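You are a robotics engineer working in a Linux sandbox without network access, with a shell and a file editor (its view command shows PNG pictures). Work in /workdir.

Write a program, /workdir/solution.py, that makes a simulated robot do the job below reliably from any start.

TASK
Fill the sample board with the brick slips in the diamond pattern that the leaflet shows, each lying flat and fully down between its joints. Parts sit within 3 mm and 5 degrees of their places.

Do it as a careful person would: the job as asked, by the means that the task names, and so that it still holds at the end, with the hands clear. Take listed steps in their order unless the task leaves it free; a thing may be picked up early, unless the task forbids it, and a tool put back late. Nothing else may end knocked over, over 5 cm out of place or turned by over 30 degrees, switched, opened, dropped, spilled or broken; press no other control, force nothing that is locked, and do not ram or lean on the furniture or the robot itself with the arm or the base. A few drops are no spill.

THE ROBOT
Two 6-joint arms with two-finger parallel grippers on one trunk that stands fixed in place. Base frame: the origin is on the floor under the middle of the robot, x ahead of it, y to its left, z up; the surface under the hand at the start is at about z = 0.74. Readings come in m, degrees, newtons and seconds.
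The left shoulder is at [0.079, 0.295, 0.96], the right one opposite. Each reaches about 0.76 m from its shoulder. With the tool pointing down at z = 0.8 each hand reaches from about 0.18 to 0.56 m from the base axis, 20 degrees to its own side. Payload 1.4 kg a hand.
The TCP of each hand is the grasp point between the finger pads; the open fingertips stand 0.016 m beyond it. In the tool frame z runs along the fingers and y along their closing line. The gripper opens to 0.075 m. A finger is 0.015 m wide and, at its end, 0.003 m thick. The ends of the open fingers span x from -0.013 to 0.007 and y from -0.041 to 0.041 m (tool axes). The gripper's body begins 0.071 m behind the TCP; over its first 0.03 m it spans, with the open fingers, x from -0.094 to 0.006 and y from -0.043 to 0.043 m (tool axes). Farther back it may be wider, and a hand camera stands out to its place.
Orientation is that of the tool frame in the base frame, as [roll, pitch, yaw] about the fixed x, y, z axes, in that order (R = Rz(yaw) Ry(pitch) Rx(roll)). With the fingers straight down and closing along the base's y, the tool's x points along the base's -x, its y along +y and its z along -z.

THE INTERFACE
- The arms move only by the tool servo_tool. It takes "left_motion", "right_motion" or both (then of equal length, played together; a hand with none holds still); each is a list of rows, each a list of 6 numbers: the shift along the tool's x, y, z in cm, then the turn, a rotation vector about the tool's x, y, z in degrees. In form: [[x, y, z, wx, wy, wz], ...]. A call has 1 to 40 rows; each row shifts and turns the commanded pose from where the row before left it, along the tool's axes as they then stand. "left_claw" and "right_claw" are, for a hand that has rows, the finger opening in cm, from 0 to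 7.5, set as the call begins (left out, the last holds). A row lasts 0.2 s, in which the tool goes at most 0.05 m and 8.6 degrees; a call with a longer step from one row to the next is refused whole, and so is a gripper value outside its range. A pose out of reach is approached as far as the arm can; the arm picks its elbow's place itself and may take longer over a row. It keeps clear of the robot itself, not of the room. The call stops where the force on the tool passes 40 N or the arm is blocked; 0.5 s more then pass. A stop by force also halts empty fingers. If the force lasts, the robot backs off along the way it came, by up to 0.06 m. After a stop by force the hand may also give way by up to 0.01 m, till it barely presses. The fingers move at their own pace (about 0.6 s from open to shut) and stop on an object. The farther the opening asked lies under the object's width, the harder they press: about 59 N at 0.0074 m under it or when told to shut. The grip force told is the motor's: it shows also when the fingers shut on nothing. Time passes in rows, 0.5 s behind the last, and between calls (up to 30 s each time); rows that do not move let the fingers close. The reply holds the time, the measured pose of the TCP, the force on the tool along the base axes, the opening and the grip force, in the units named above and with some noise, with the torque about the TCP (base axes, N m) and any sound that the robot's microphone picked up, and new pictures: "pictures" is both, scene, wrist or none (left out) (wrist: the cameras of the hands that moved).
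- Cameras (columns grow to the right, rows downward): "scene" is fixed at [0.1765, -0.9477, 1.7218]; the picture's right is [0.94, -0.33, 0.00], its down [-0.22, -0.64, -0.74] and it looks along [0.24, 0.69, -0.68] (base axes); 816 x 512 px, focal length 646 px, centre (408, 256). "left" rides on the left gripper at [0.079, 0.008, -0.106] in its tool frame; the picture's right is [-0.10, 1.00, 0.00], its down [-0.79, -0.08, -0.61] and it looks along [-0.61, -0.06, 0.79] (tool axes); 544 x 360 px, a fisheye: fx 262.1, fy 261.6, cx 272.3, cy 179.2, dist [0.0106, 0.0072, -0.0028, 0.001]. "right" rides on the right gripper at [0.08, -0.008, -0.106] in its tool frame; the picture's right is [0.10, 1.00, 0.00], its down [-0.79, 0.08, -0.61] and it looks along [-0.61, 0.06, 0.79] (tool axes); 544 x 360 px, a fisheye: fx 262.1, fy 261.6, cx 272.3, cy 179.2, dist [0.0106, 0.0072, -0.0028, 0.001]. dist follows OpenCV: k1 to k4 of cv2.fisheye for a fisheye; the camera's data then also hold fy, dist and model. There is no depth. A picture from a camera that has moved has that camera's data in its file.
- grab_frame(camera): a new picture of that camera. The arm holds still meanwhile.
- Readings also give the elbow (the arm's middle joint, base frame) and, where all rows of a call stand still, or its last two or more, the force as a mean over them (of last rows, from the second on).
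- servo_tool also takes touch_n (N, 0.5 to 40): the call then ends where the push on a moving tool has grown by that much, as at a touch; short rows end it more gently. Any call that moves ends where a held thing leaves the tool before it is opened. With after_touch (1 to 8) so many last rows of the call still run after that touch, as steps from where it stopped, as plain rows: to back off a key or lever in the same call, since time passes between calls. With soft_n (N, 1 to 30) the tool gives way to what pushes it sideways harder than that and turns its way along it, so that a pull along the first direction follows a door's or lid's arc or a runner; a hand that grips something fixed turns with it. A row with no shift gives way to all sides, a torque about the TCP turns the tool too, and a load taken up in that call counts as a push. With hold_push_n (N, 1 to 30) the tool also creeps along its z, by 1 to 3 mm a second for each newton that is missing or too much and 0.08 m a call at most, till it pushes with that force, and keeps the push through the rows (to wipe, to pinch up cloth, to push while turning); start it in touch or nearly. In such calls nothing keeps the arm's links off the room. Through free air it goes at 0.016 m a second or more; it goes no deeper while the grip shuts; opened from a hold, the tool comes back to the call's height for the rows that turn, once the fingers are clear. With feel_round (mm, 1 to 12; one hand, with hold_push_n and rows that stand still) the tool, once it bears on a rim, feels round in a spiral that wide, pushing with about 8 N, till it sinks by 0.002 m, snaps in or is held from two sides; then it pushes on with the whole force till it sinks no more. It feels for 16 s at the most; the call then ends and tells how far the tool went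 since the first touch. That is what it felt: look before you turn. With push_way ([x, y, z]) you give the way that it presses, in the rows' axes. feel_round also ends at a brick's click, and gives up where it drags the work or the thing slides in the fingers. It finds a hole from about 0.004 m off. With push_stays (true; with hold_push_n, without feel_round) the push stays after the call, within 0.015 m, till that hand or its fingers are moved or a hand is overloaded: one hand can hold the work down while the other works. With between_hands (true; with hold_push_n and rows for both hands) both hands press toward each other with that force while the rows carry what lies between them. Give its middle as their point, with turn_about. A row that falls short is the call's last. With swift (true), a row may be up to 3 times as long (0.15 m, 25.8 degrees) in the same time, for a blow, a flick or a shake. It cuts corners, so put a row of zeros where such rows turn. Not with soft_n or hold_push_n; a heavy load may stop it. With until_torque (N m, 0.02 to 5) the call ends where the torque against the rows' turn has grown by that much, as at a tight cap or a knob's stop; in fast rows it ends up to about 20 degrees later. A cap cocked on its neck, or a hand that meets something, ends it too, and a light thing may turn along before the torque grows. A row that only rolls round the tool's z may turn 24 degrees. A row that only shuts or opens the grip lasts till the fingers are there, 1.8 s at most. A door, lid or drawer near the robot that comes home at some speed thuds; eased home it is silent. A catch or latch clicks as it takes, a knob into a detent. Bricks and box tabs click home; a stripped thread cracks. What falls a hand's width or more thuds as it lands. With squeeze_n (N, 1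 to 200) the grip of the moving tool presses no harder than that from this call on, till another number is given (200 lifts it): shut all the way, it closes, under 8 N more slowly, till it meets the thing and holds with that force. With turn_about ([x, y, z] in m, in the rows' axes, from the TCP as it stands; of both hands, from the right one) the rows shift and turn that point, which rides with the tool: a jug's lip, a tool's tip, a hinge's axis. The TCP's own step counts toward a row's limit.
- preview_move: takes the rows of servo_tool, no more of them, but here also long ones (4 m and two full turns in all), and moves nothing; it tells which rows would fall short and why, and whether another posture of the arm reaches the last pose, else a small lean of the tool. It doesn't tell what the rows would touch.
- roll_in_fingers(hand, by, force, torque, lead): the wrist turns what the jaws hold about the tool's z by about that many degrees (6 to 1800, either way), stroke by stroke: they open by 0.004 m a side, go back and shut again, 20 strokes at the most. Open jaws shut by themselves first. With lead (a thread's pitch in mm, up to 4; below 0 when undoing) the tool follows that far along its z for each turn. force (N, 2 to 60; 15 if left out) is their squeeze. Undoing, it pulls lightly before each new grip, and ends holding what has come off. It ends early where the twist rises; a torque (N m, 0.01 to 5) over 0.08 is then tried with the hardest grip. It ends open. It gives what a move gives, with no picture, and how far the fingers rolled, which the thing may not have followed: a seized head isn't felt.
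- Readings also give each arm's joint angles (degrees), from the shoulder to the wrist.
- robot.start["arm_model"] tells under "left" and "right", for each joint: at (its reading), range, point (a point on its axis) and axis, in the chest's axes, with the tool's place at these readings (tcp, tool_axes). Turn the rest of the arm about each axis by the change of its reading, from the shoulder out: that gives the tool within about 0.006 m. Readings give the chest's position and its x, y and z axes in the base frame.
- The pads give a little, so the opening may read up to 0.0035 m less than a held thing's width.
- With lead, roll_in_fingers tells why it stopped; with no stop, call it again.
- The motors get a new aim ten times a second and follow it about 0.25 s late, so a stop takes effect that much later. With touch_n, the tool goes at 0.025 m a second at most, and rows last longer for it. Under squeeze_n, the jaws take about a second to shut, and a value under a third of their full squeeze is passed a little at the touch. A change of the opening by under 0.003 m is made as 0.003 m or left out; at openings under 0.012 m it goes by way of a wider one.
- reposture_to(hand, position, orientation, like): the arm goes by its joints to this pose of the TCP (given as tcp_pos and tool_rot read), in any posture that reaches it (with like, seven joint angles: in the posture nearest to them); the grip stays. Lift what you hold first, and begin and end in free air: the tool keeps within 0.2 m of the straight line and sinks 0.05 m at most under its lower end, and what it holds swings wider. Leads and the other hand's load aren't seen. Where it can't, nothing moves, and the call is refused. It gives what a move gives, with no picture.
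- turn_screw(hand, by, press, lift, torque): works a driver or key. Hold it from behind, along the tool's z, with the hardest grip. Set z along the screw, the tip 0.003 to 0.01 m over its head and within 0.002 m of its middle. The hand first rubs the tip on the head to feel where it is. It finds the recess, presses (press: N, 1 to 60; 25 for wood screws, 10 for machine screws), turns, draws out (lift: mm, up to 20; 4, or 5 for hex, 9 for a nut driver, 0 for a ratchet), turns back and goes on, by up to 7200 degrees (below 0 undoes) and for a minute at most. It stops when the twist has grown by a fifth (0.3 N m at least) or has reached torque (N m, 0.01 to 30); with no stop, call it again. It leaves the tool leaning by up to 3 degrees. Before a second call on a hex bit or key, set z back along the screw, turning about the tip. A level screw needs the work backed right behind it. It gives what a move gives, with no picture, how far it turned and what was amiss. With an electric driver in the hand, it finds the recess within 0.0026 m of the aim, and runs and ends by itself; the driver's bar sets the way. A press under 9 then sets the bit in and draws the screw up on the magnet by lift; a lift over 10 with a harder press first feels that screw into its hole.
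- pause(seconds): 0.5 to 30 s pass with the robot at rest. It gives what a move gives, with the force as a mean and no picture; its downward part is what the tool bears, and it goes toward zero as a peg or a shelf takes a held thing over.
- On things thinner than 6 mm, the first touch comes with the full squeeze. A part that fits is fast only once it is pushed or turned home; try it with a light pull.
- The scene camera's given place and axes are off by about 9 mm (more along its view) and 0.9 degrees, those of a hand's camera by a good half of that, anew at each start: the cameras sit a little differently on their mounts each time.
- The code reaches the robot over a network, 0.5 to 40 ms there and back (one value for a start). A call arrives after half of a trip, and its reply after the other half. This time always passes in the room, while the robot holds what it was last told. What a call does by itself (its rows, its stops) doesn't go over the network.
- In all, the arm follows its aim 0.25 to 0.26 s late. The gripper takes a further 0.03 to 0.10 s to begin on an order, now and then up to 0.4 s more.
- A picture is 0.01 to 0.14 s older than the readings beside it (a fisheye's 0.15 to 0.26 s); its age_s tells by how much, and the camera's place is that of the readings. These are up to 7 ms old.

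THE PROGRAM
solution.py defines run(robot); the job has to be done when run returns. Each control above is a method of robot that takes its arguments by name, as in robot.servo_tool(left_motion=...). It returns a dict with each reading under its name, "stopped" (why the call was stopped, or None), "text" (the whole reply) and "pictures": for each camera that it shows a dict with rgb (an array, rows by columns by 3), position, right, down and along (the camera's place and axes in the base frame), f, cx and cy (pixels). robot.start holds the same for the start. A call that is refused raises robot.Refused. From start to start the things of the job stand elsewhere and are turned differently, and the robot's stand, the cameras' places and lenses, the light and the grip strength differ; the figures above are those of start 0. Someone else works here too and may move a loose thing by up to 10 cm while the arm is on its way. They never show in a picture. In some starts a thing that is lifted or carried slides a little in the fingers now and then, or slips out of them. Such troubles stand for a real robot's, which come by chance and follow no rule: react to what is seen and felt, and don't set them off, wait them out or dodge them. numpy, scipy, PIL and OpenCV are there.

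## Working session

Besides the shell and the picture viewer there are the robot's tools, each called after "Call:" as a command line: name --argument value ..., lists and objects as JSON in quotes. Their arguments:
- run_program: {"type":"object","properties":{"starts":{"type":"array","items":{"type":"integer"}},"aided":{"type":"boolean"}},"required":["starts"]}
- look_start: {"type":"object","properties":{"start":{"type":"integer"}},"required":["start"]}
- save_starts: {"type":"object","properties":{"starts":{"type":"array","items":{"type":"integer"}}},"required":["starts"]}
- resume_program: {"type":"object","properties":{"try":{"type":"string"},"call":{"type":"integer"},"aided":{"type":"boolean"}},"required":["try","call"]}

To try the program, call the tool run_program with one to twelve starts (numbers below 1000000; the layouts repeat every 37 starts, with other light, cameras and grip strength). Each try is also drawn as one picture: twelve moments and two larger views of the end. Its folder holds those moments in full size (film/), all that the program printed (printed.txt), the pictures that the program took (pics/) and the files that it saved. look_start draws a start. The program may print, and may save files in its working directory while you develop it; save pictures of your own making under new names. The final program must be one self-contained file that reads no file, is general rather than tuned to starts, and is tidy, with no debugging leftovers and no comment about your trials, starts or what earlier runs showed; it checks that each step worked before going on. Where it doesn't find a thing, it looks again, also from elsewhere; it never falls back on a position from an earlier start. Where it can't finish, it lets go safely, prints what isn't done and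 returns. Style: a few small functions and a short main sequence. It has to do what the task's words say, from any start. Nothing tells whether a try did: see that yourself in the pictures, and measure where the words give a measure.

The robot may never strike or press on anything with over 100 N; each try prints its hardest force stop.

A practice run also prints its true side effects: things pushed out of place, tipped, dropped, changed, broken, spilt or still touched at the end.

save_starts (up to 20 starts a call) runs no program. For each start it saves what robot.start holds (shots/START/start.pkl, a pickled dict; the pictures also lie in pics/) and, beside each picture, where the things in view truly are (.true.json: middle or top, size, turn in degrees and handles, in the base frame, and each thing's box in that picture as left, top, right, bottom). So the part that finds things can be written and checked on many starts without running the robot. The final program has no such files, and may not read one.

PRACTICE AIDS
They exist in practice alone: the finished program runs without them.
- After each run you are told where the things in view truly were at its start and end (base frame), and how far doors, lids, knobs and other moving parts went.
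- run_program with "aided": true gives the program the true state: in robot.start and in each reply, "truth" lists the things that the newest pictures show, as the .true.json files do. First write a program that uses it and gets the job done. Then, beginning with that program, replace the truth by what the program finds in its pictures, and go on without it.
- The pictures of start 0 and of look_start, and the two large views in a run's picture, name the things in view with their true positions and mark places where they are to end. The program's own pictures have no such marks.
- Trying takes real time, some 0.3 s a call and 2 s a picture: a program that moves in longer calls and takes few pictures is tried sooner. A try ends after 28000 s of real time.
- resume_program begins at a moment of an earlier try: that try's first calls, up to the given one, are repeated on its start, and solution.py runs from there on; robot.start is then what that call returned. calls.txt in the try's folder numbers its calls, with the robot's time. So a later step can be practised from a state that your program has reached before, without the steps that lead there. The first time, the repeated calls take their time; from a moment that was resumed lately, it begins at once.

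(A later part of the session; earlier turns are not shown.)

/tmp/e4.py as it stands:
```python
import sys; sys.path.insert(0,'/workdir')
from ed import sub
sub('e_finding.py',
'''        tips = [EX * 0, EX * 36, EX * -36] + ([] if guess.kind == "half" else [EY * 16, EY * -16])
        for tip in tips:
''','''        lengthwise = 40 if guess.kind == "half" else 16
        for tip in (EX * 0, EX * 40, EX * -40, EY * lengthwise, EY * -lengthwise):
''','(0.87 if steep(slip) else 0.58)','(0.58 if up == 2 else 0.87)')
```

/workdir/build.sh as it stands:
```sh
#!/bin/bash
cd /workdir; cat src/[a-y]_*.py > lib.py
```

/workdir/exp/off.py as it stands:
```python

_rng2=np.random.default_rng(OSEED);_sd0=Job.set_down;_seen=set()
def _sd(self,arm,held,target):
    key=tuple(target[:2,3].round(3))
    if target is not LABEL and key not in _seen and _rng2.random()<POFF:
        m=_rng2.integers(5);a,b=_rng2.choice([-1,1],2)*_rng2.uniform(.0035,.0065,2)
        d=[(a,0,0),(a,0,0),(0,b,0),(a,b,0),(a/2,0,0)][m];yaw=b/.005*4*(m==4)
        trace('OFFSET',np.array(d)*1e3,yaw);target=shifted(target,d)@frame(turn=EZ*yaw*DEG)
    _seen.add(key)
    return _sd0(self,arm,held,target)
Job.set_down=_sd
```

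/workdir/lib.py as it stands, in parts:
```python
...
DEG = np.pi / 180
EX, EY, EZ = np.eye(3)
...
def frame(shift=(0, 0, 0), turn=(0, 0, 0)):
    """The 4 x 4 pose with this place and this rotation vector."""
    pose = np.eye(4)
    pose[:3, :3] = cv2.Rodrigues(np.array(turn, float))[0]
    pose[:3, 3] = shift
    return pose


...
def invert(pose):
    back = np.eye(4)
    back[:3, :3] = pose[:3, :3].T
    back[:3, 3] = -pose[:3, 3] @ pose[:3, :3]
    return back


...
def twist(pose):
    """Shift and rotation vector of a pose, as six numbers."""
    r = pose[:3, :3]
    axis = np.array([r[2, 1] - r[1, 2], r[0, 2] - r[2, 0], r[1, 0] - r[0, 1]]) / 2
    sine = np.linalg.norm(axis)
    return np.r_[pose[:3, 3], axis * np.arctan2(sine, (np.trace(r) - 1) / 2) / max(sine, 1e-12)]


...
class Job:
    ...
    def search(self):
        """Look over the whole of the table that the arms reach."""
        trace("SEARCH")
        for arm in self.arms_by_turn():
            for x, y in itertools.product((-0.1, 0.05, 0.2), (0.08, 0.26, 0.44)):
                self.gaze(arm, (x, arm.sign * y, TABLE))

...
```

```bash
cd /workdir && ls shots | sort -n | tr '\n' ' '; echo; cat sim.py; cat dbg.py; cat lay.py; ls exp; grep -n "STAND" src/*.py
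```

```text
0 1 2 3 4 5 6 7 8 9 10 11 12 13 14 15 16 17 18 19 
from dbg import *
import sys,lay,time,lib
np.set_printoptions(precision=0,suppress=True,linewidth=200)
B=pickle.load(open('boards.pkl','rb'))
def home(i):
    c=(B[i][0][:2]+B[i][1][:2])/2;return np.array([round((c[0]-.025)/.05)*.05+.025,round(c[1]/.05)*.05,.762])
class R:pass
def sim(i,pos,seed):
    rng=np.random.default_rng(seed);r=R();r.start=load(i);job=Job(r)
    for a in job.arms:
        a.errors=np.r_[rng.normal(size=6)*np.radians([.7,.8,.8,2.5,2.5,2.5]),np.zeros(6),pos-BOARD_GUESS,0,0,0]
    job.loose=[Slip(KIND[t['name']],frame(np.array(t['centre'])-home(i),EZ*t['yaw']*DEG)) for t in lay.things(i)]
    notes=[]
    for p in job.pockets:
        for n in range(6):
            m=job.choose(p)
            if m is None:notes.append('FAIL %s%d y%.2f '%(p.kind,p.course,p.middle[1])+str([((s.pose[:2,3]+pos[:2])*1000,round(np.degrees(heading(s.pose)))) for s in job.loose if s.kind==p.kind]).replace('array',''));break
            job.take_off_list(m.slip);job.working=m.arm
            if isinstance(m,Slide):job.loose.append(Slip(m.slip.kind,shifted(m.slip.pose,m.way)));notes.append('s')
            elif m.target is LABEL:job.loose.append(Slip(m.slip.kind,LABEL));notes.append('L')
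            else:p.filled=True;break
        else:notes.append('LOOP %s%d'%(p.kind,p.course))
    return ''.join(n if len(n)==1 else ' '+n+' ' for n in notes)
if __name__=='__main__':
    from multiprocessing import Pool
    POS=[(.325,-.1),(.325,-.05),(.325,0),(.325,.1),(.475,-.1),(.475,-.05),(.475,.1),(.425,.1),(.375,-.1)]
    rng=np.random.default_rng(int(sys.argv[1]));jobs=[(int(rng.integers(20)),np.array([*p,.762]),int(rng.integers(1e6))) for p in POS for _ in range(int(sys.argv[2]))]
    with Pool(2) as P:
        for j,o in zip(jobs,P.starmap(sim,jobs,1)):print(j[0],j[1][:2]*1000,j[2],o)
import pickle,cv2,numpy as np
from lib import *
np.set_printoptions(precision=2,suppress=True,linewidth=170)
def load(i): return pickle.load(open(f'/workdir/shots/{i}/start.pkl','rb'))
def canvas(view,s=2,gamma=.8):
    im=(255*(view.lens['rgb'][...,::-1]/255.)**gamma).astype(np.uint8)
    im[cv2.morphologyEx(view.usable.astype(np.uint8),cv2.MORPH_GRADIENT,np.ones((2,2)))>0]=(255,128,0)
    return cv2.resize(im,None,fx=s,fy=s,interpolation=cv2.INTER_CUBIC)
def dots(im,view,fit,s=2,col=(0,255,0)):
    for u,ok in zip((view.project(apply(fit.pose,fit.edges.points))+.5)*s-.5,fit.found):
        cv2.circle(im,(int(round(u[0])),int(round(u[1]))),1,col if ok else(255,0,255),-1)
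    return im
def sheet(o,n=2,path='v/a.png'):
    o=list(o)
    while len(o)%n:o.append(o[0]*0)
    cv2.imwrite(path,np.vstack([np.hstack(o[r:r+n]) for r in range(0,len(o),n)]))
def m6(T):
    t=twist(T);return np.r_[t[:3]*1e3,t[3:]/DEG]
COL={'red':(0,255,255),'half':(255,255,0),'yellow':(255,0,0),'grey':(0,255,0)}
def boxes(im,view,camera,slips,s=2):
    for sl in slips:
        P=corners(SIZE[sl.kind])[[1,3,7,5,1]];P=np.vstack([np.linspace(a,b,6) for a,b in zip(P,P[1:])])
        u=(view.project(apply(invert(camera)@sl.pose,P))+.5)*s-.5
        cv2.polylines(im,[np.rint(u*8).astype(np.int32)],False,COL[sl.kind],1,cv2.LINE_AA,3)
    return im
import glob,json,os
def runlog(path):
    if not os.path.isdir(path):path=sorted(glob.glob('runs/'+path))[-1]
    L=pickle.load(open(path+'/log.pkl','rb'));F={c:sorted(glob.glob(f'{path}/pics/*_{c}.png'),key=lambda f:int(os.path.basename(f).split('_')[0])) for c in('left','right','scene')}
    for n,k,r in L:
        for c,p in (r.get('pictures') or {}).items():p['file']=F[c].pop(0)
    return L
def rgb(p):
    p=dict(p);p['rgb']=cv2.imread(p['file'])[...,::-1].copy();return p
def pics(L,idx,s=1.5,n=2):
    o=[]
    for i in idx:
        for p in L[i-1][2]['pictures'].values():
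            im=cv2.resize(cv2.imread(p['file']),None,fx=s,fy=s,interpolation=cv2.INTER_CUBIC);cv2.putText(im,str(i),(5,25),0,.8,(0,255,255),2);o.append(im)
    sheet(o,n)
import lib
lib.trace=lambda *a:None
class _R:
    def __init__(s,st):s.start=st
def full(r):
    r=dict(r);r['pictures']={c:rgb(p) for c,p in r['pictures'].items()};return r
def replay(path):
    L=runlog(path);R=_R(full(L[0][2]));A={s:Arm(R,s) for s in('left','right')};PK=leaflet_pockets();seen=set()
    for i,(n,k,r) in enumerate(L[1:],2):
        for c in (r.get('pictures') or {}):
            if c=='scene':continue
            a=A[c];a.note(full(r))
            if c not in seen:
                a.fit_fingers(View(a.reply['pictures'][c]));v=a.view()
                F=max([fit_board(v,g,doubt_of(6,2.5),PK,[]) for g in board_guesses(v,a.camera(),PK)[:3]],key=lambda f:f.found.sum());a.learn(F);seen.add(c);a.first=True
            else:
                v=a.view();F=fit_board(v,invert(a.camera()),a.board_doubt(),PK,[]);a.first=False
                if support(F)>.65 and len(F.found)>80:a.learn(F)
            yield i,a,v
lib.m6=m6
def rundir(p):return sorted(glob.glob('/workdir/runs/'+p))[-1]
class Replay:
    class Refused(Exception):pass
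    def __init__(s,L):s.L=L;s.i=0;s.start=full(L[0][2])
    def __getattr__(s,n):
        def f(**k):
            s.i+=1;return full(s.L[s.i][2])
        return f
def states(p):
    d=rundir(p);L=runlog(d);S=pickle.load(open(d+'/st.pkl','rb'))
    for s in S:s['reply']=L[s['i']-1][2];s['run']=os.path.basename(d)
    return S
def view_of(s):
    v=View(rgb(s['reply']['pictures'][s['side']]),s['balance']);v.cover([apply(invert(s['mount']),x) for x in hand_solids(s['opening'])]);return v
def pockets_of(s):
    P=sorted(leaflet_pockets(),key=lambda pocket:(pocket.course,abs(pocket.middle[1])))
    for p,f in zip(P,s['filled']):p.filled=f
    return P
KIND={'red brick slip':'red','yellow brick slip':'yellow','grey brick slip':'grey','red half slip':'half'}
def truth(s):
    "true slips in view, in the board frame as the arm had it"
    return [Slip(KIND[t['name']],invert(s['board'])@frame(t['centre'],EZ*t['yaw']*DEG)) for t in s['reply'].get('truth',[]) if t['name'] in KIND]
def true_board(S):
    "true board pose from the seated slips in the truth"
    T={}
    for s in S[-14:]:
        for t in s['reply'].get('truth',[]):
            if abs(t['centre'][2]-.762)<.0006 and t['tilt']==0:T[tuple(np.round(t['centre'][:2],2))]=t['centre']
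    C=np.array(list(T.values()));c=(C.max(0)+C.min(0))/2
    return frame((round((c[0]-.025)/.05)*.05+.025,round(c[1]/.05)*.05,.762))
def truth_near(s,B,kind,p):
    T=[(t,apply(invert(B),t['centre'])) for t in s['reply'].get('truth',[]) if KIND.get(t['name'])==kind]
    return min(T,key=lambda a:np.linalg.norm(a[1]-p)) if T else (None,None)
def heading(pose):return np.arctan2(pose[1,0],pose[0,0])
import json,pickle,numpy as np
import cv2
def things(i):
    T={}
    for c in ['scene','left','right']:
        d=json.load(open(f'/workdir/shots/{i}/pics/000_{c}.true.json'))
        for t in d['things']: T[tuple(t['centre'])]=t
    return list(T.values())
if __name__=='__main__':
  ims=[]
  for i in range(20):
    T=things(i)
    s=pickle.load(open(f'shots/{i}/start.pkl','rb'))
    d=[min(np.hypot(t['centre'][0]-.06,t['centre'][1]-y) for y in(.3,-.3)) for t in T]
    print(i,len(T),np.round(sorted(d),2), s['chest position'], {t['centre'][2] for t in T}, s['arm_model']['left']['point'][0],{tuple(t['size']) for t in T})
    im=np.full((400,600,3),230,np.uint8)
    P=lambda x,y:(int(300-y*500),int(400-x*500))
    for t in T:
        c=np.array(t['centre'][:2]);a=np.radians(t['yaw']);u=np.array([np.cos(a),np.sin(a)]);v=np.array([-u[1],u[0]])
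        pts=[P(*(c+u*t['size'][0]/2*p+v*t['size'][1]/2*q)) for p,q in[(1,1),(1,-1),(-1,-1),(-1,1)]]
        cv2.fillPoly(im,[np.array(pts)],{'r':(0,0,200),'y':(0,200,230),'g':(70,70,70)}[t['name'][0]])
    for y in(.3,-.3):
        cv2.circle(im,P(.06,y),int(.535*500),(255,0,0),1);cv2.circle(im,P(.06,y),3,(255,0,0),1)
    cv2.putText(im,str(i),(10,20),0,.7,(0,0,0))
    ims.append(cv2.resize(im,None,fx=.75,fy=.75,interpolation=cv2.INTER_AREA))
  cv2.imwrite('v/a.png',np.vstack([np.hstack(ims[r*4:r*4+4]) for r in range(5)]))
drag1.py
drag2.py
drop.py
e1.py
e2.py
e3.py
e4.py
off.py
rec.py
rel.py
tilt.py
top.py
src/f_arm.py:15:STAND_FRONT, STAND_TOP = 0.167, 0.878       # the robot keeps its hands out of the stand that it is built on
src/f_arm.py:110:        gap = np.maximum(points[:, 0] - STAND_FRONT, points[:, 2] - STAND_TOP).min()
src/f_arm.py:214:        ahead = max([0, *(STAND_FRONT + 0.006 - read[read[:, 2] + up < STAND_TOP + 0.006, 0])])
```

View /workdir/runs/035_start21/film.png

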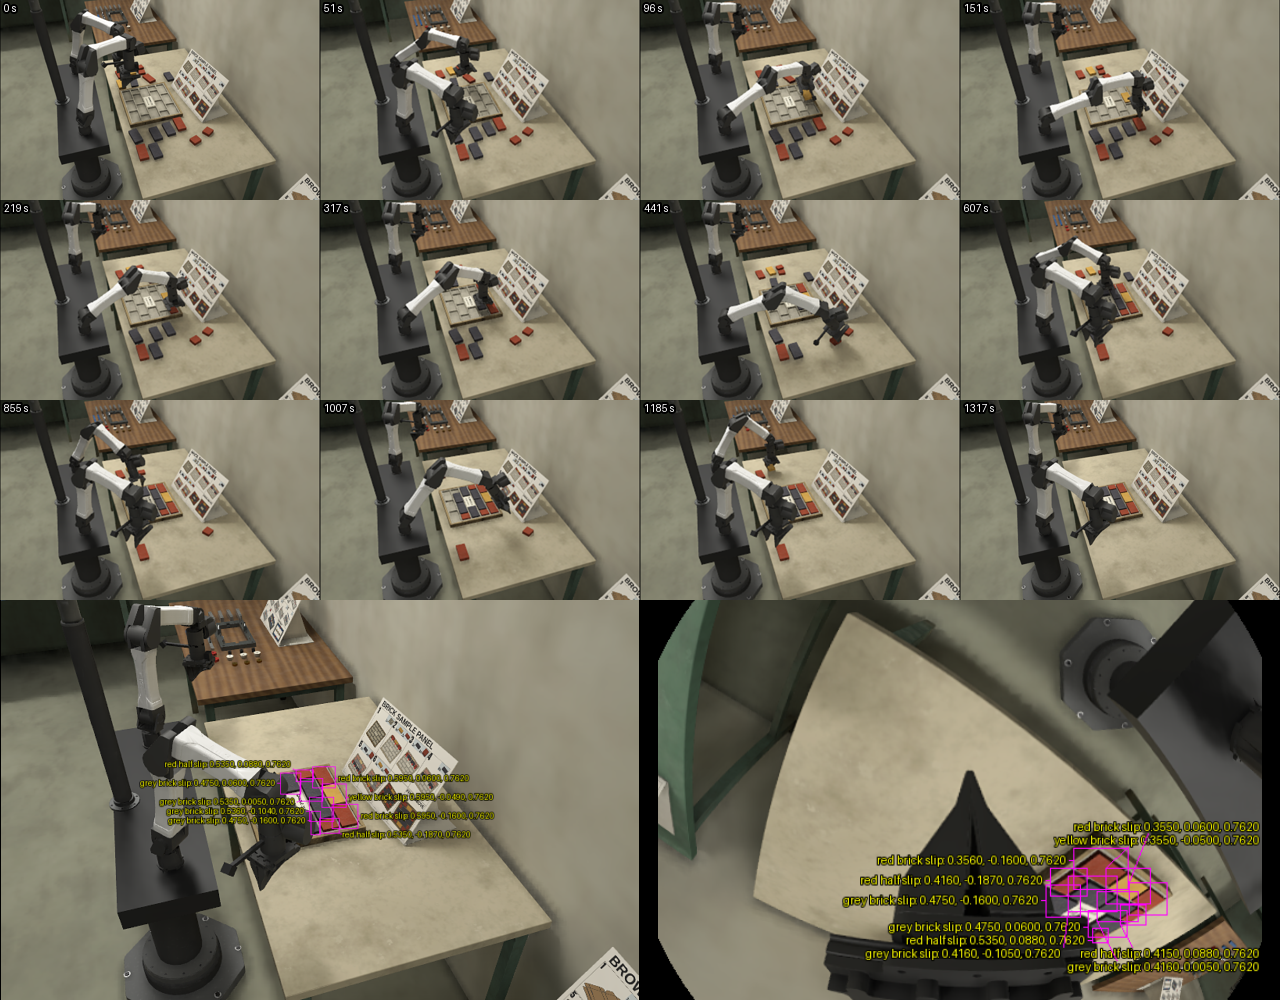

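```bash
cd /workdir && cat exp/top.py; for f in exp/e2.py exp/e3.py exp/e4.py exp/off.py; do echo "--- $f"; grep -n "preview" $f | head -5; done; grep -l "robot's body" runs/*/printed.txt | head; grep -h "body" runs/*/printed.txt | cut -c1-300 | sort | uniq -c | sort -rn | head -10; grep -n -i "stop\|force" runs/035_start21/calls.txt | head
```

```text
def exp(job,robot):
    job.gaze(job.arms[0],(0.06,0.2,0),0.25)
    job.gaze(job.arms[1],(0.085,-0.2,0),0.25)
    for pocket in [p for p in job.unfilled() if p.kind=='half']:job.fill(pocket)
    job.use(None)
--- exp/e2.py
12:        t=robot.preview_move(**{h+'_motion':[row(a,b) for a,b in zip(P,P[1:])]})['text'];m=re.search(r'rows? (\d+)',t)
--- exp/e3.py
--- exp/e4.py
--- exp/off.py
runs/004_start19/printed.txt
      1 right 0.45 30 [-0.5  -0.   -0.87] ['ok', 'ok', 'ok', "1: the arm would meet the robot's body; short by 0.03 m and 4.0 degrees; no clear posture ", "1: the arm would meet the robot's body; short by 0.067 m and 9.0 degrees; no clear posture", "1: the arm would meet the robot's body; short by 0.095 m a
      1 right 0.45 15 [-0.26 -0.   -0.97] ['ok', 'ok', 'ok', "1: the arm would meet the robot's body; short by 0.051 m and 3.0 degrees; no clear posture", "1: the arm would meet the robot's body; short by 0.079 m and 5.0 degrees; no clear posture", "1: the arm would meet the robot's body; short by 0.102 m a
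      1 right 0.45 0 [-0. -0. -1.] ['ok', '1: joint 6 at its end (1 is at the shoulder); short by 0.018 m and 0.0 degrees; no clear p', "1: the arm would meet the robot's body; short by 0.042 m and 0.0 degrees; no clear posture", "1: the arm would meet the robot's body; short by 0.074 m and 0.0 degrees; no 
      1 right 0.3 30 [-0.5  -0.   -0.87] ['ok', 'ok', 'ok', "1: the arm would meet the robot's body; short by 0.022 m and 4.0 degrees; no clear posture", "1: the arm would meet the robot's body; short by 0.052 m and 9.0 degrees; no clear posture", "1: the arm would meet the robot's body; short by 0.074 m an
      1 right 0.3 15 [-0.26 -0.   -0.97] ['ok', 'ok', "1: the arm would meet the robot's body; short by 0.005 m and 0.0 degrees; no clear posture", "1: the arm would meet the robot's body; short by 0.037 m and 4.0 degrees; no clear posture", "1: the arm would meet the robot's body; short by 0.06 m and 5.0 d
      1 right 0.3 0 [-0. -0. -1.] ['ok', 'ok', "1: the arm would meet the robot's body; short by 0.03 m and 0.0 degrees; no clear posture ", "1: the arm would meet the robot's body; short by 0.054 m and 0.0 degrees; no clear posture", "1: the arm would meet the robot's body; short by 0.072 m and 0.0 degrees
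      1 right 0.15 30 [-0.5  -0.   -0.87] ['ok', 'ok', 'ok', "1: the arm would meet the robot's body; short by 0.028 m and 4.0 degrees; no clear posture", "1: the arm would meet the robot's body; short by 0.067 m and 9.0 degrees; no clear posture", "1: the arm would meet the robot's body; short by 0.094 m a
      1 right 0.15 15 [-0.26 -0.   -0.97] ['ok', 'ok', 'ok', "1: the arm would meet the robot's body; short by 0.049 m and 3.0 degrees; no clear posture", "1: the arm would meet the robot's body; short by 0.078 m and 5.0 degrees; no clear posture", "1: the arm would meet the robot's body; short by 0.103 m a
      1 right 0.15 0 [-0. -0. -1.] ['ok', 'ok', "1: the arm would meet the robot's body; short by 0.04 m and 0.0 degrees; no clear posture ", "1: the arm would meet the robot's body; short by 0.073 m and 0.0 degrees; no clear posture", "1: the arm would meet the robot's body; short by 0.093 m and 0.0 degree
      1 left 0.45 30 [-0.5   0.   -0.87] ['ok', 'ok', 'ok', ": the arm would meet the robot's body; short by 0.027 m and 4.0 degrees; no clear posture ", ": the arm would meet the robot's body; short by 0.067 m and 9.0 degrees; no clear posture ", ": the arm would meet the robot's body; short by 0.092 m and
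```

```bash
cd /workdir && cat exp/e2.py; grep "left" runs/004_start19/printed.txt | cut -c1-900 | head -30; ls runs | head -80 | tr '\n' ' '
```

```text
import pickle,re
def down(p,yaw,lean=0,tilt=0): return frame(p,EZ*yaw*DEG)@frame(turn=EX*(180+tilt)*DEG)@frame(turn=EY*lean*DEG)
def row(a,b): return (twist(invert(a)@b)*np.repeat([100,1/DEG],3)).tolist()
def run(robot):
    h='left';K=Chain(robot.start,h);OUT={}
    robot.reposture_to(hand='right',position=[.3,-.42,.92],orientation=[180,0,-90])
    r=robot.reposture_to(hand=h,position=[.33,.2,.92],orientation=[180,0,120]);print(r['text'][:400])
    cur=down([.33,.2,.92],120)
    def limit(y,z,yaw,lean,tilt):
        xs=.26-.004*np.arange(34);P=[cur,down([.3,y,z+.05],yaw,lean,tilt)]+[down([x,y,z],yaw,lean,tilt) for x in xs]
        t=robot.preview_move(**{h+'_motion':[row(a,b) for a,b in zip(P,P[1:])]})['text'];m=re.search(r'rows? (\d+)',t)
        OUT[y,z,yaw,lean,tilt]=t
        if not m:return ' <128'
        k=int(m.group(1))-2
        return ('%4.0f'%(xs[k]*1e3+4) if k>=0 else '   -')+('b' if 'body' in t else 'j' if 'joint' in t else '?')
    for y in(.05,.3):
        for tilt in(0,10,20,30):print('yaw 90 y',y,'tilt',tilt,*[limit(y,.78,90,l,tilt) for l in(-60,-45,-30,-15,0,15,30,45,60)])
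    for y in(.05,.3,.45):
        for yaw in(60,75,105,120,150,180,210,240,270):print('y',y,'yaw',yaw,*[limit(y,.775,yaw,l,0) for l in(-30,-15,0,15,30,45)])
    for tilt in(0,15,30):print('z tilt',tilt,*[limit(.05,z,90,0,tilt) for z in(.76,.78,.8,.82,.84,.86,.88,.9)])
    pickle.dump(OUT,open('log.pkl','wb'))
left 0.15 0 [ 0. -0. -1.] ['ok', 'ok', ": the arm would meet the robot's body; short by 0.042 m and 0.0 degrees; no clear posture ", ": the arm would meet the robot's body; short by 0.074 m and 0.0 degrees; no clear posture ", ": the arm would meet the robot's body; short by 0.095 m and 0.0 degrees; no clear posture ", ": the arm would meet the robot's body; short by 0.115 m and 0.0 degrees; no clear posture "]
left 0.15 15 [-0.26  0.   -0.97] ['ok', 'ok', 'ok', ": the arm would meet the robot's body; short by 0.049 m and 3.0 degrees; no clear posture ", ": the arm would meet the robot's body; short by 0.079 m and 5.0 degrees; no clear posture ", ": the arm would meet the robot's body; short by 0.102 m and 6.0 degrees; no clear posture "]
left 0.15 30 [-0.5   0.   -0.87] ['ok', 'ok', 'ok', ": the arm would meet the robot's body; short by 0.028 m and 4.0 degrees; no clear posture ", ": the arm would meet the robot's body; short by 0.067 m and 9.0 degrees; no clear posture ", ": the arm would meet the robot's body; short by 0.094 m and 12.0 degrees; no clear posture"]
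left 0.3 0 [ 0. -0. -1.] ['ok', 'ok', ": the arm would meet the robot's body; short by 0.03 m and 0.0 degrees; no clear posture r", ": the arm would meet the robot's body; short by 0.054 m and 0.0 degrees; no clear posture ", ": the arm would meet the robot's body; short by 0.072 m and 0.0 degrees; no clear posture ", ": the arm would meet the robot's body; short by 0.089 m and 0.0 degrees; no clear posture "]
left 0.3 15 [-0.26  0.   -0.97] ['ok', 'ok', ": the arm would meet the robot's body; short by 0.003 m and 0.0 degrees; no clear posture ", ": the arm would meet the robot's body; short by 0.037 m and 4.0 degrees; no clear posture ", ": the arm would meet the robot's body; short by 0.06 m and 5.0 degrees; no clear posture r", ": the arm would meet the robot's body; short by 0.08 m and 7.0 degrees; no clear posture r"]
left 0.3 30 [-0.5   0.   -0.87] ['ok', 'ok', 'ok', ": the arm would meet the robot's body; short by 0.021 m and 4.0 degrees; no clear posture ", ": the arm would meet the robot's body; short by 0.052 m and 9.0 degrees; no clear posture ", ": the arm would meet the robot's body; short by 0.073 m and 12.0 degrees; no clear posture"]
left 0.45 0 [ 0. -0. -1.] ['ok', ': joint 6 at its end (1 is at the shoulder); short by 0.015 m and 0.0 degrees; no clear po', ": the arm would meet the robot's body; short by 0.04 m and 0.0 degrees; no clear posture r", ": the arm would meet the robot's body; short by 0.073 m and 0.0 degrees; no clear posture ", ": the arm would meet the robot's body; short by 0.095 m and 0.0 degrees; no clear posture ", ": the arm would meet the robot's body; short by 0.114 m and 0.0 degrees; no clear posture "]
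left 0.45 15 [-0.26  0.   -0.97] ['ok', 'ok', 'ok', ": the arm would meet the robot's body; short by 0.049 m and 3.0 degrees; no clear posture ", ": the arm would meet the robot's body; short by 0.078 m and 5.0 degrees; no clear posture ", ": the arm would meet the robot's body; short by 0.103 m and 6.0 degrees; no clear posture "]
left 0.45 30 [-0.5   0.   -0.87] ['ok', 'ok', 'ok', ": the arm would meet the robot's body; short by 0.027 m and 4.0 degrees; no clear posture ", ": the arm would meet the robot's body; short by 0.067 m and 9.0 degrees; no clear posture ", ": the arm would meet the robot's body; short by 0.092 m and 12.0 degrees; no clear posture"]
002_start1 003_start0 004_start10 004_start17 004_start19 005_start3 006_start19 007_start4 008_start4 009_start3 010_start3 011_start4 012_start19 012_start4 013_start10 013_start11 013_start7 014_start44 014_start47 015_start47 016_start47 017_start47 018_start44 018_start47 018_start56 019_start44 020_start37 020_start46 020_start54 020_start81 021_start54 022_start54 023_start54 024_start41 024_start45 024_start54 024_start81 025_start81 026_start56 026_start81 027_start81 028_start38 028_start39 028_start49 028_start50 029_start39 030_start39 031_start39 032_start40 032_start42 032_start43 032_start51 033_start118 033_start74 033_start83 033_start84 033_start91 033_start93 034_start118 034_start130 034_start75 034_start76 034_start82 034_start85 035_start20 035_start21 035_start22 035_start23 035_start24 035_start25 
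```

```bash
cd /workdir && cp solution.py final_v1.py && cp -r src src_v5 && cat > exp/e5.py <<'E'
import pickle,re
def down(p,yaw,lean=0,tilt=0): return frame(p,EZ*yaw*DEG)@frame(turn=EX*(180+tilt)*DEG)@frame(turn=EY*lean*DEG)
def row(a,b): return (twist(invert(a)@b)*np.repeat([100,1/DEG],3)).tolist()
def run(robot):
    OUT=[]
    for h,s in(('left',1),('right',-1)):
        r=robot.reposture_to(hand=h,position=[.26,s*.52,.92],orientation=[180,0,s*180]);print(r['text'][:100])
        cur=down([.26,s*.52,.92],s*180)
        def limit(pts,yaw,lean,tilt,ax):
            pts=np.array(pts)*(1,s,1)
            P=[cur,down(pts[0]+(0,0,.08),s*yaw,lean,s*tilt)]+[down(p,s*yaw,lean,s*tilt) for p in pts]
            t=robot.preview_move(**{h+'_motion':[row(a,b) for a,b in zip(P,P[1:])]})['text'];m=re.search(r'rows? (\d+)',t)
            k=int(m.group(1))-2 if m else None
            OUT.append((h,P[2:],k,t))
            if not m:return '   ok'
            return ('%4.0f'%(abs(pts[k-1,ax])*1e3) if k>=1 else '   -')+('b' if 'body' in t else 'j' if 'joint' in t else '?')
        Y=(.40,.42,.44,.46,.48,.50,.52,.55)
        for yaw,lean in((90,0),(180,0),(270,0),(225,0),(270,15),(270,-15))[:6 if s>0 else 3]:
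            print(h,'x limit yaw',yaw,'lean',lean,*[limit([(x,y,.765) for x in .25-.004*np.arange(36)],yaw,lean,0,0) for y in Y])
        for yaw,lean in((90,0),(180,0),(270,0),(225,0),(270,15),(270,-15))[:6 if s>0 else 3]:
            print(h,'y limit yaw',yaw,'lean',lean,*[limit([(x,y,.765) for y in .58-.005*np.arange(36)],yaw,lean,0,1) for x in(.1,.13,.16,.18)])
    pickle.dump(OUT,open('log.pkl','wb'))
E
./build.sh; cat lib.py exp/e5.py > solution.py
```

```text
(no output)
```

Call:
run_program --starts '[23]' --aided true

```text
start 23: the program ran to its end; ended at 4 s after 110 calls; force stops 0; side effects: none; picture: runs/036_start23/film.png
truly, at the start (base frame, m): red brick slip middle [0.571, -0.157, 0.75], turned -111.0 degrees; yellow brick slip middle [0.284, 0.448, 0.75], turned -93.0 degrees; red brick slip middle [0.204, -0.372, 0.75], turned -69.0 degrees; red half slip middle [0.514, -0.308, 0.75], turned -94.0 degrees; grey brick slip middle [0.281, 0.307, 0.75], turned -103.0 degrees; grey brick slip middle [0.276, -0.227, 0.75], turned -96.0 degrees; red half slip middle [0.388, 0.49, 0.75], turned -83.0 degrees; grey brick slip middle [0.287, -0.355, 0.75], turned -88.0 degrees; grey brick slip middle [0.42, -0.233, 0.75], turned -94.0 degrees; red half slip middle [0.36, -0.333, 0.75], turned -73.0 degrees; grey brick slip middle [0.557, 0.185, 0.75], turned -93.0 degrees; grey brick slip middle [0.187, -0.226, 0.75], turned -86.0 degrees; red half slip middle [0.48, 0.37, 0.75], turned -109.0 degrees; red brick slip middle [0.395, 0.332, 0.75], turned -81.0 degrees; yellow brick slip middle [0.178, 0.316, 0.75], turned -92.0 degrees; red brick slip middle [0.166, 0.483, 0.75], turned -105.0 degrees
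truly, at the end (base frame, m): red brick slip middle [0.571, -0.157, 0.75], turned -111.0 degrees; yellow brick slip middle [0.284, 0.448, 0.75], turned -93.0 degrees; red brick slip middle [0.204, -0.372, 0.75], turned -69.0 degrees; red half slip middle [0.514, -0.308, 0.75], turned -94.0 degrees; grey brick slip middle [0.281, 0.307, 0.75], turned -103.0 degrees; grey brick slip middle [0.276, -0.227, 0.75], turned -96.0 degrees; red half slip middle [0.388, 0.49, 0.75], turned -83.0 degrees; grey brick slip middle [0.287, -0.355, 0.75], turned -88.0 degrees; grey brick slip middle [0.42, -0.233, 0.75], turned -94.0 degrees; red half slip middle [0.36, -0.333, 0.75], turned -73.0 degrees; grey brick slip middle [0.557, 0.185, 0.75], turned -93.0 degrees; grey brick slip middle [0.187, -0.226, 0.75], turned -86.0 degrees; red half slip middle [0.48, 0.37, 0.75], turned -109.0 degrees; red brick slip middle [0.395, 0.332, 0.75], turned -81.0 degrees; yellow brick slip middle [0.178, 0.316, 0.75], turned -92.0 degrees; red brick slip middle [0.166, 0.483, 0.75], turned -105.0 degrees
t: 1.3
left_tcp_pos: [0.2624, 0.5219, 0.9241]
left_tool_rot: [178.9, 0.6, 179.7]
left_ft_force: [0.1
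left x limit yaw 90 lean 0  226b  226b  238j    -j    -j    -j    -j    -j
left x limit yaw 180 lean 0  170b  170b  170b  170b  170b    ok    ok    ok
left x limit yaw 270 lean 0  226b  226b  222b  118b    ok    ok    ok    ok
left x limit yaw 225 lean 0  206b  182b  162b  150b  122b    ok    ok    ok
left x limit yaw 270 lean 15  226b  226b    ok    ok    ok    ok    ok    ok
left x limit yaw 270 lean -15  226b  226b  226b  186b  186b  186b  186b  186b
left y limit yaw 90 lean 0    -j    -j    -j    -j
left y limit yaw 180 lean 0  495b  495b  495b    ok
left y limit yaw 270 lean 0  485b  440b  440b  440b
left y limit yaw 225 lean 0  480b  475b  445b  425b
left y limit yaw 270 lean 15  430b  430b  430b  430b
left y limit yaw 270 lean -15  565b  565b  565b  560b
t: 3.5
left_tcp_pos: [0.2617, 0.5221, 0.9239]
left_tool_rot: [178.9, 0.5, 179.8]
left_ft_force: [-0.
right x limit yaw 90 lean 0  226b  226b  234j    -j    -j    -j    -j    -j
right x limit yaw 180 lean 0  170b  170b  170b  170b  170b    ok    ok    ok
right x limit yaw 270 lean 0  226b  226b  222b  118b    ok    ok    ok    ok
right y limit yaw 90 lean 0    -j    -j    -j    -j
right y limit yaw 180 lean 0  495b  495b  495b    ok
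right y limit yaw 270 lean 0  485b  440b  440b  440b
```

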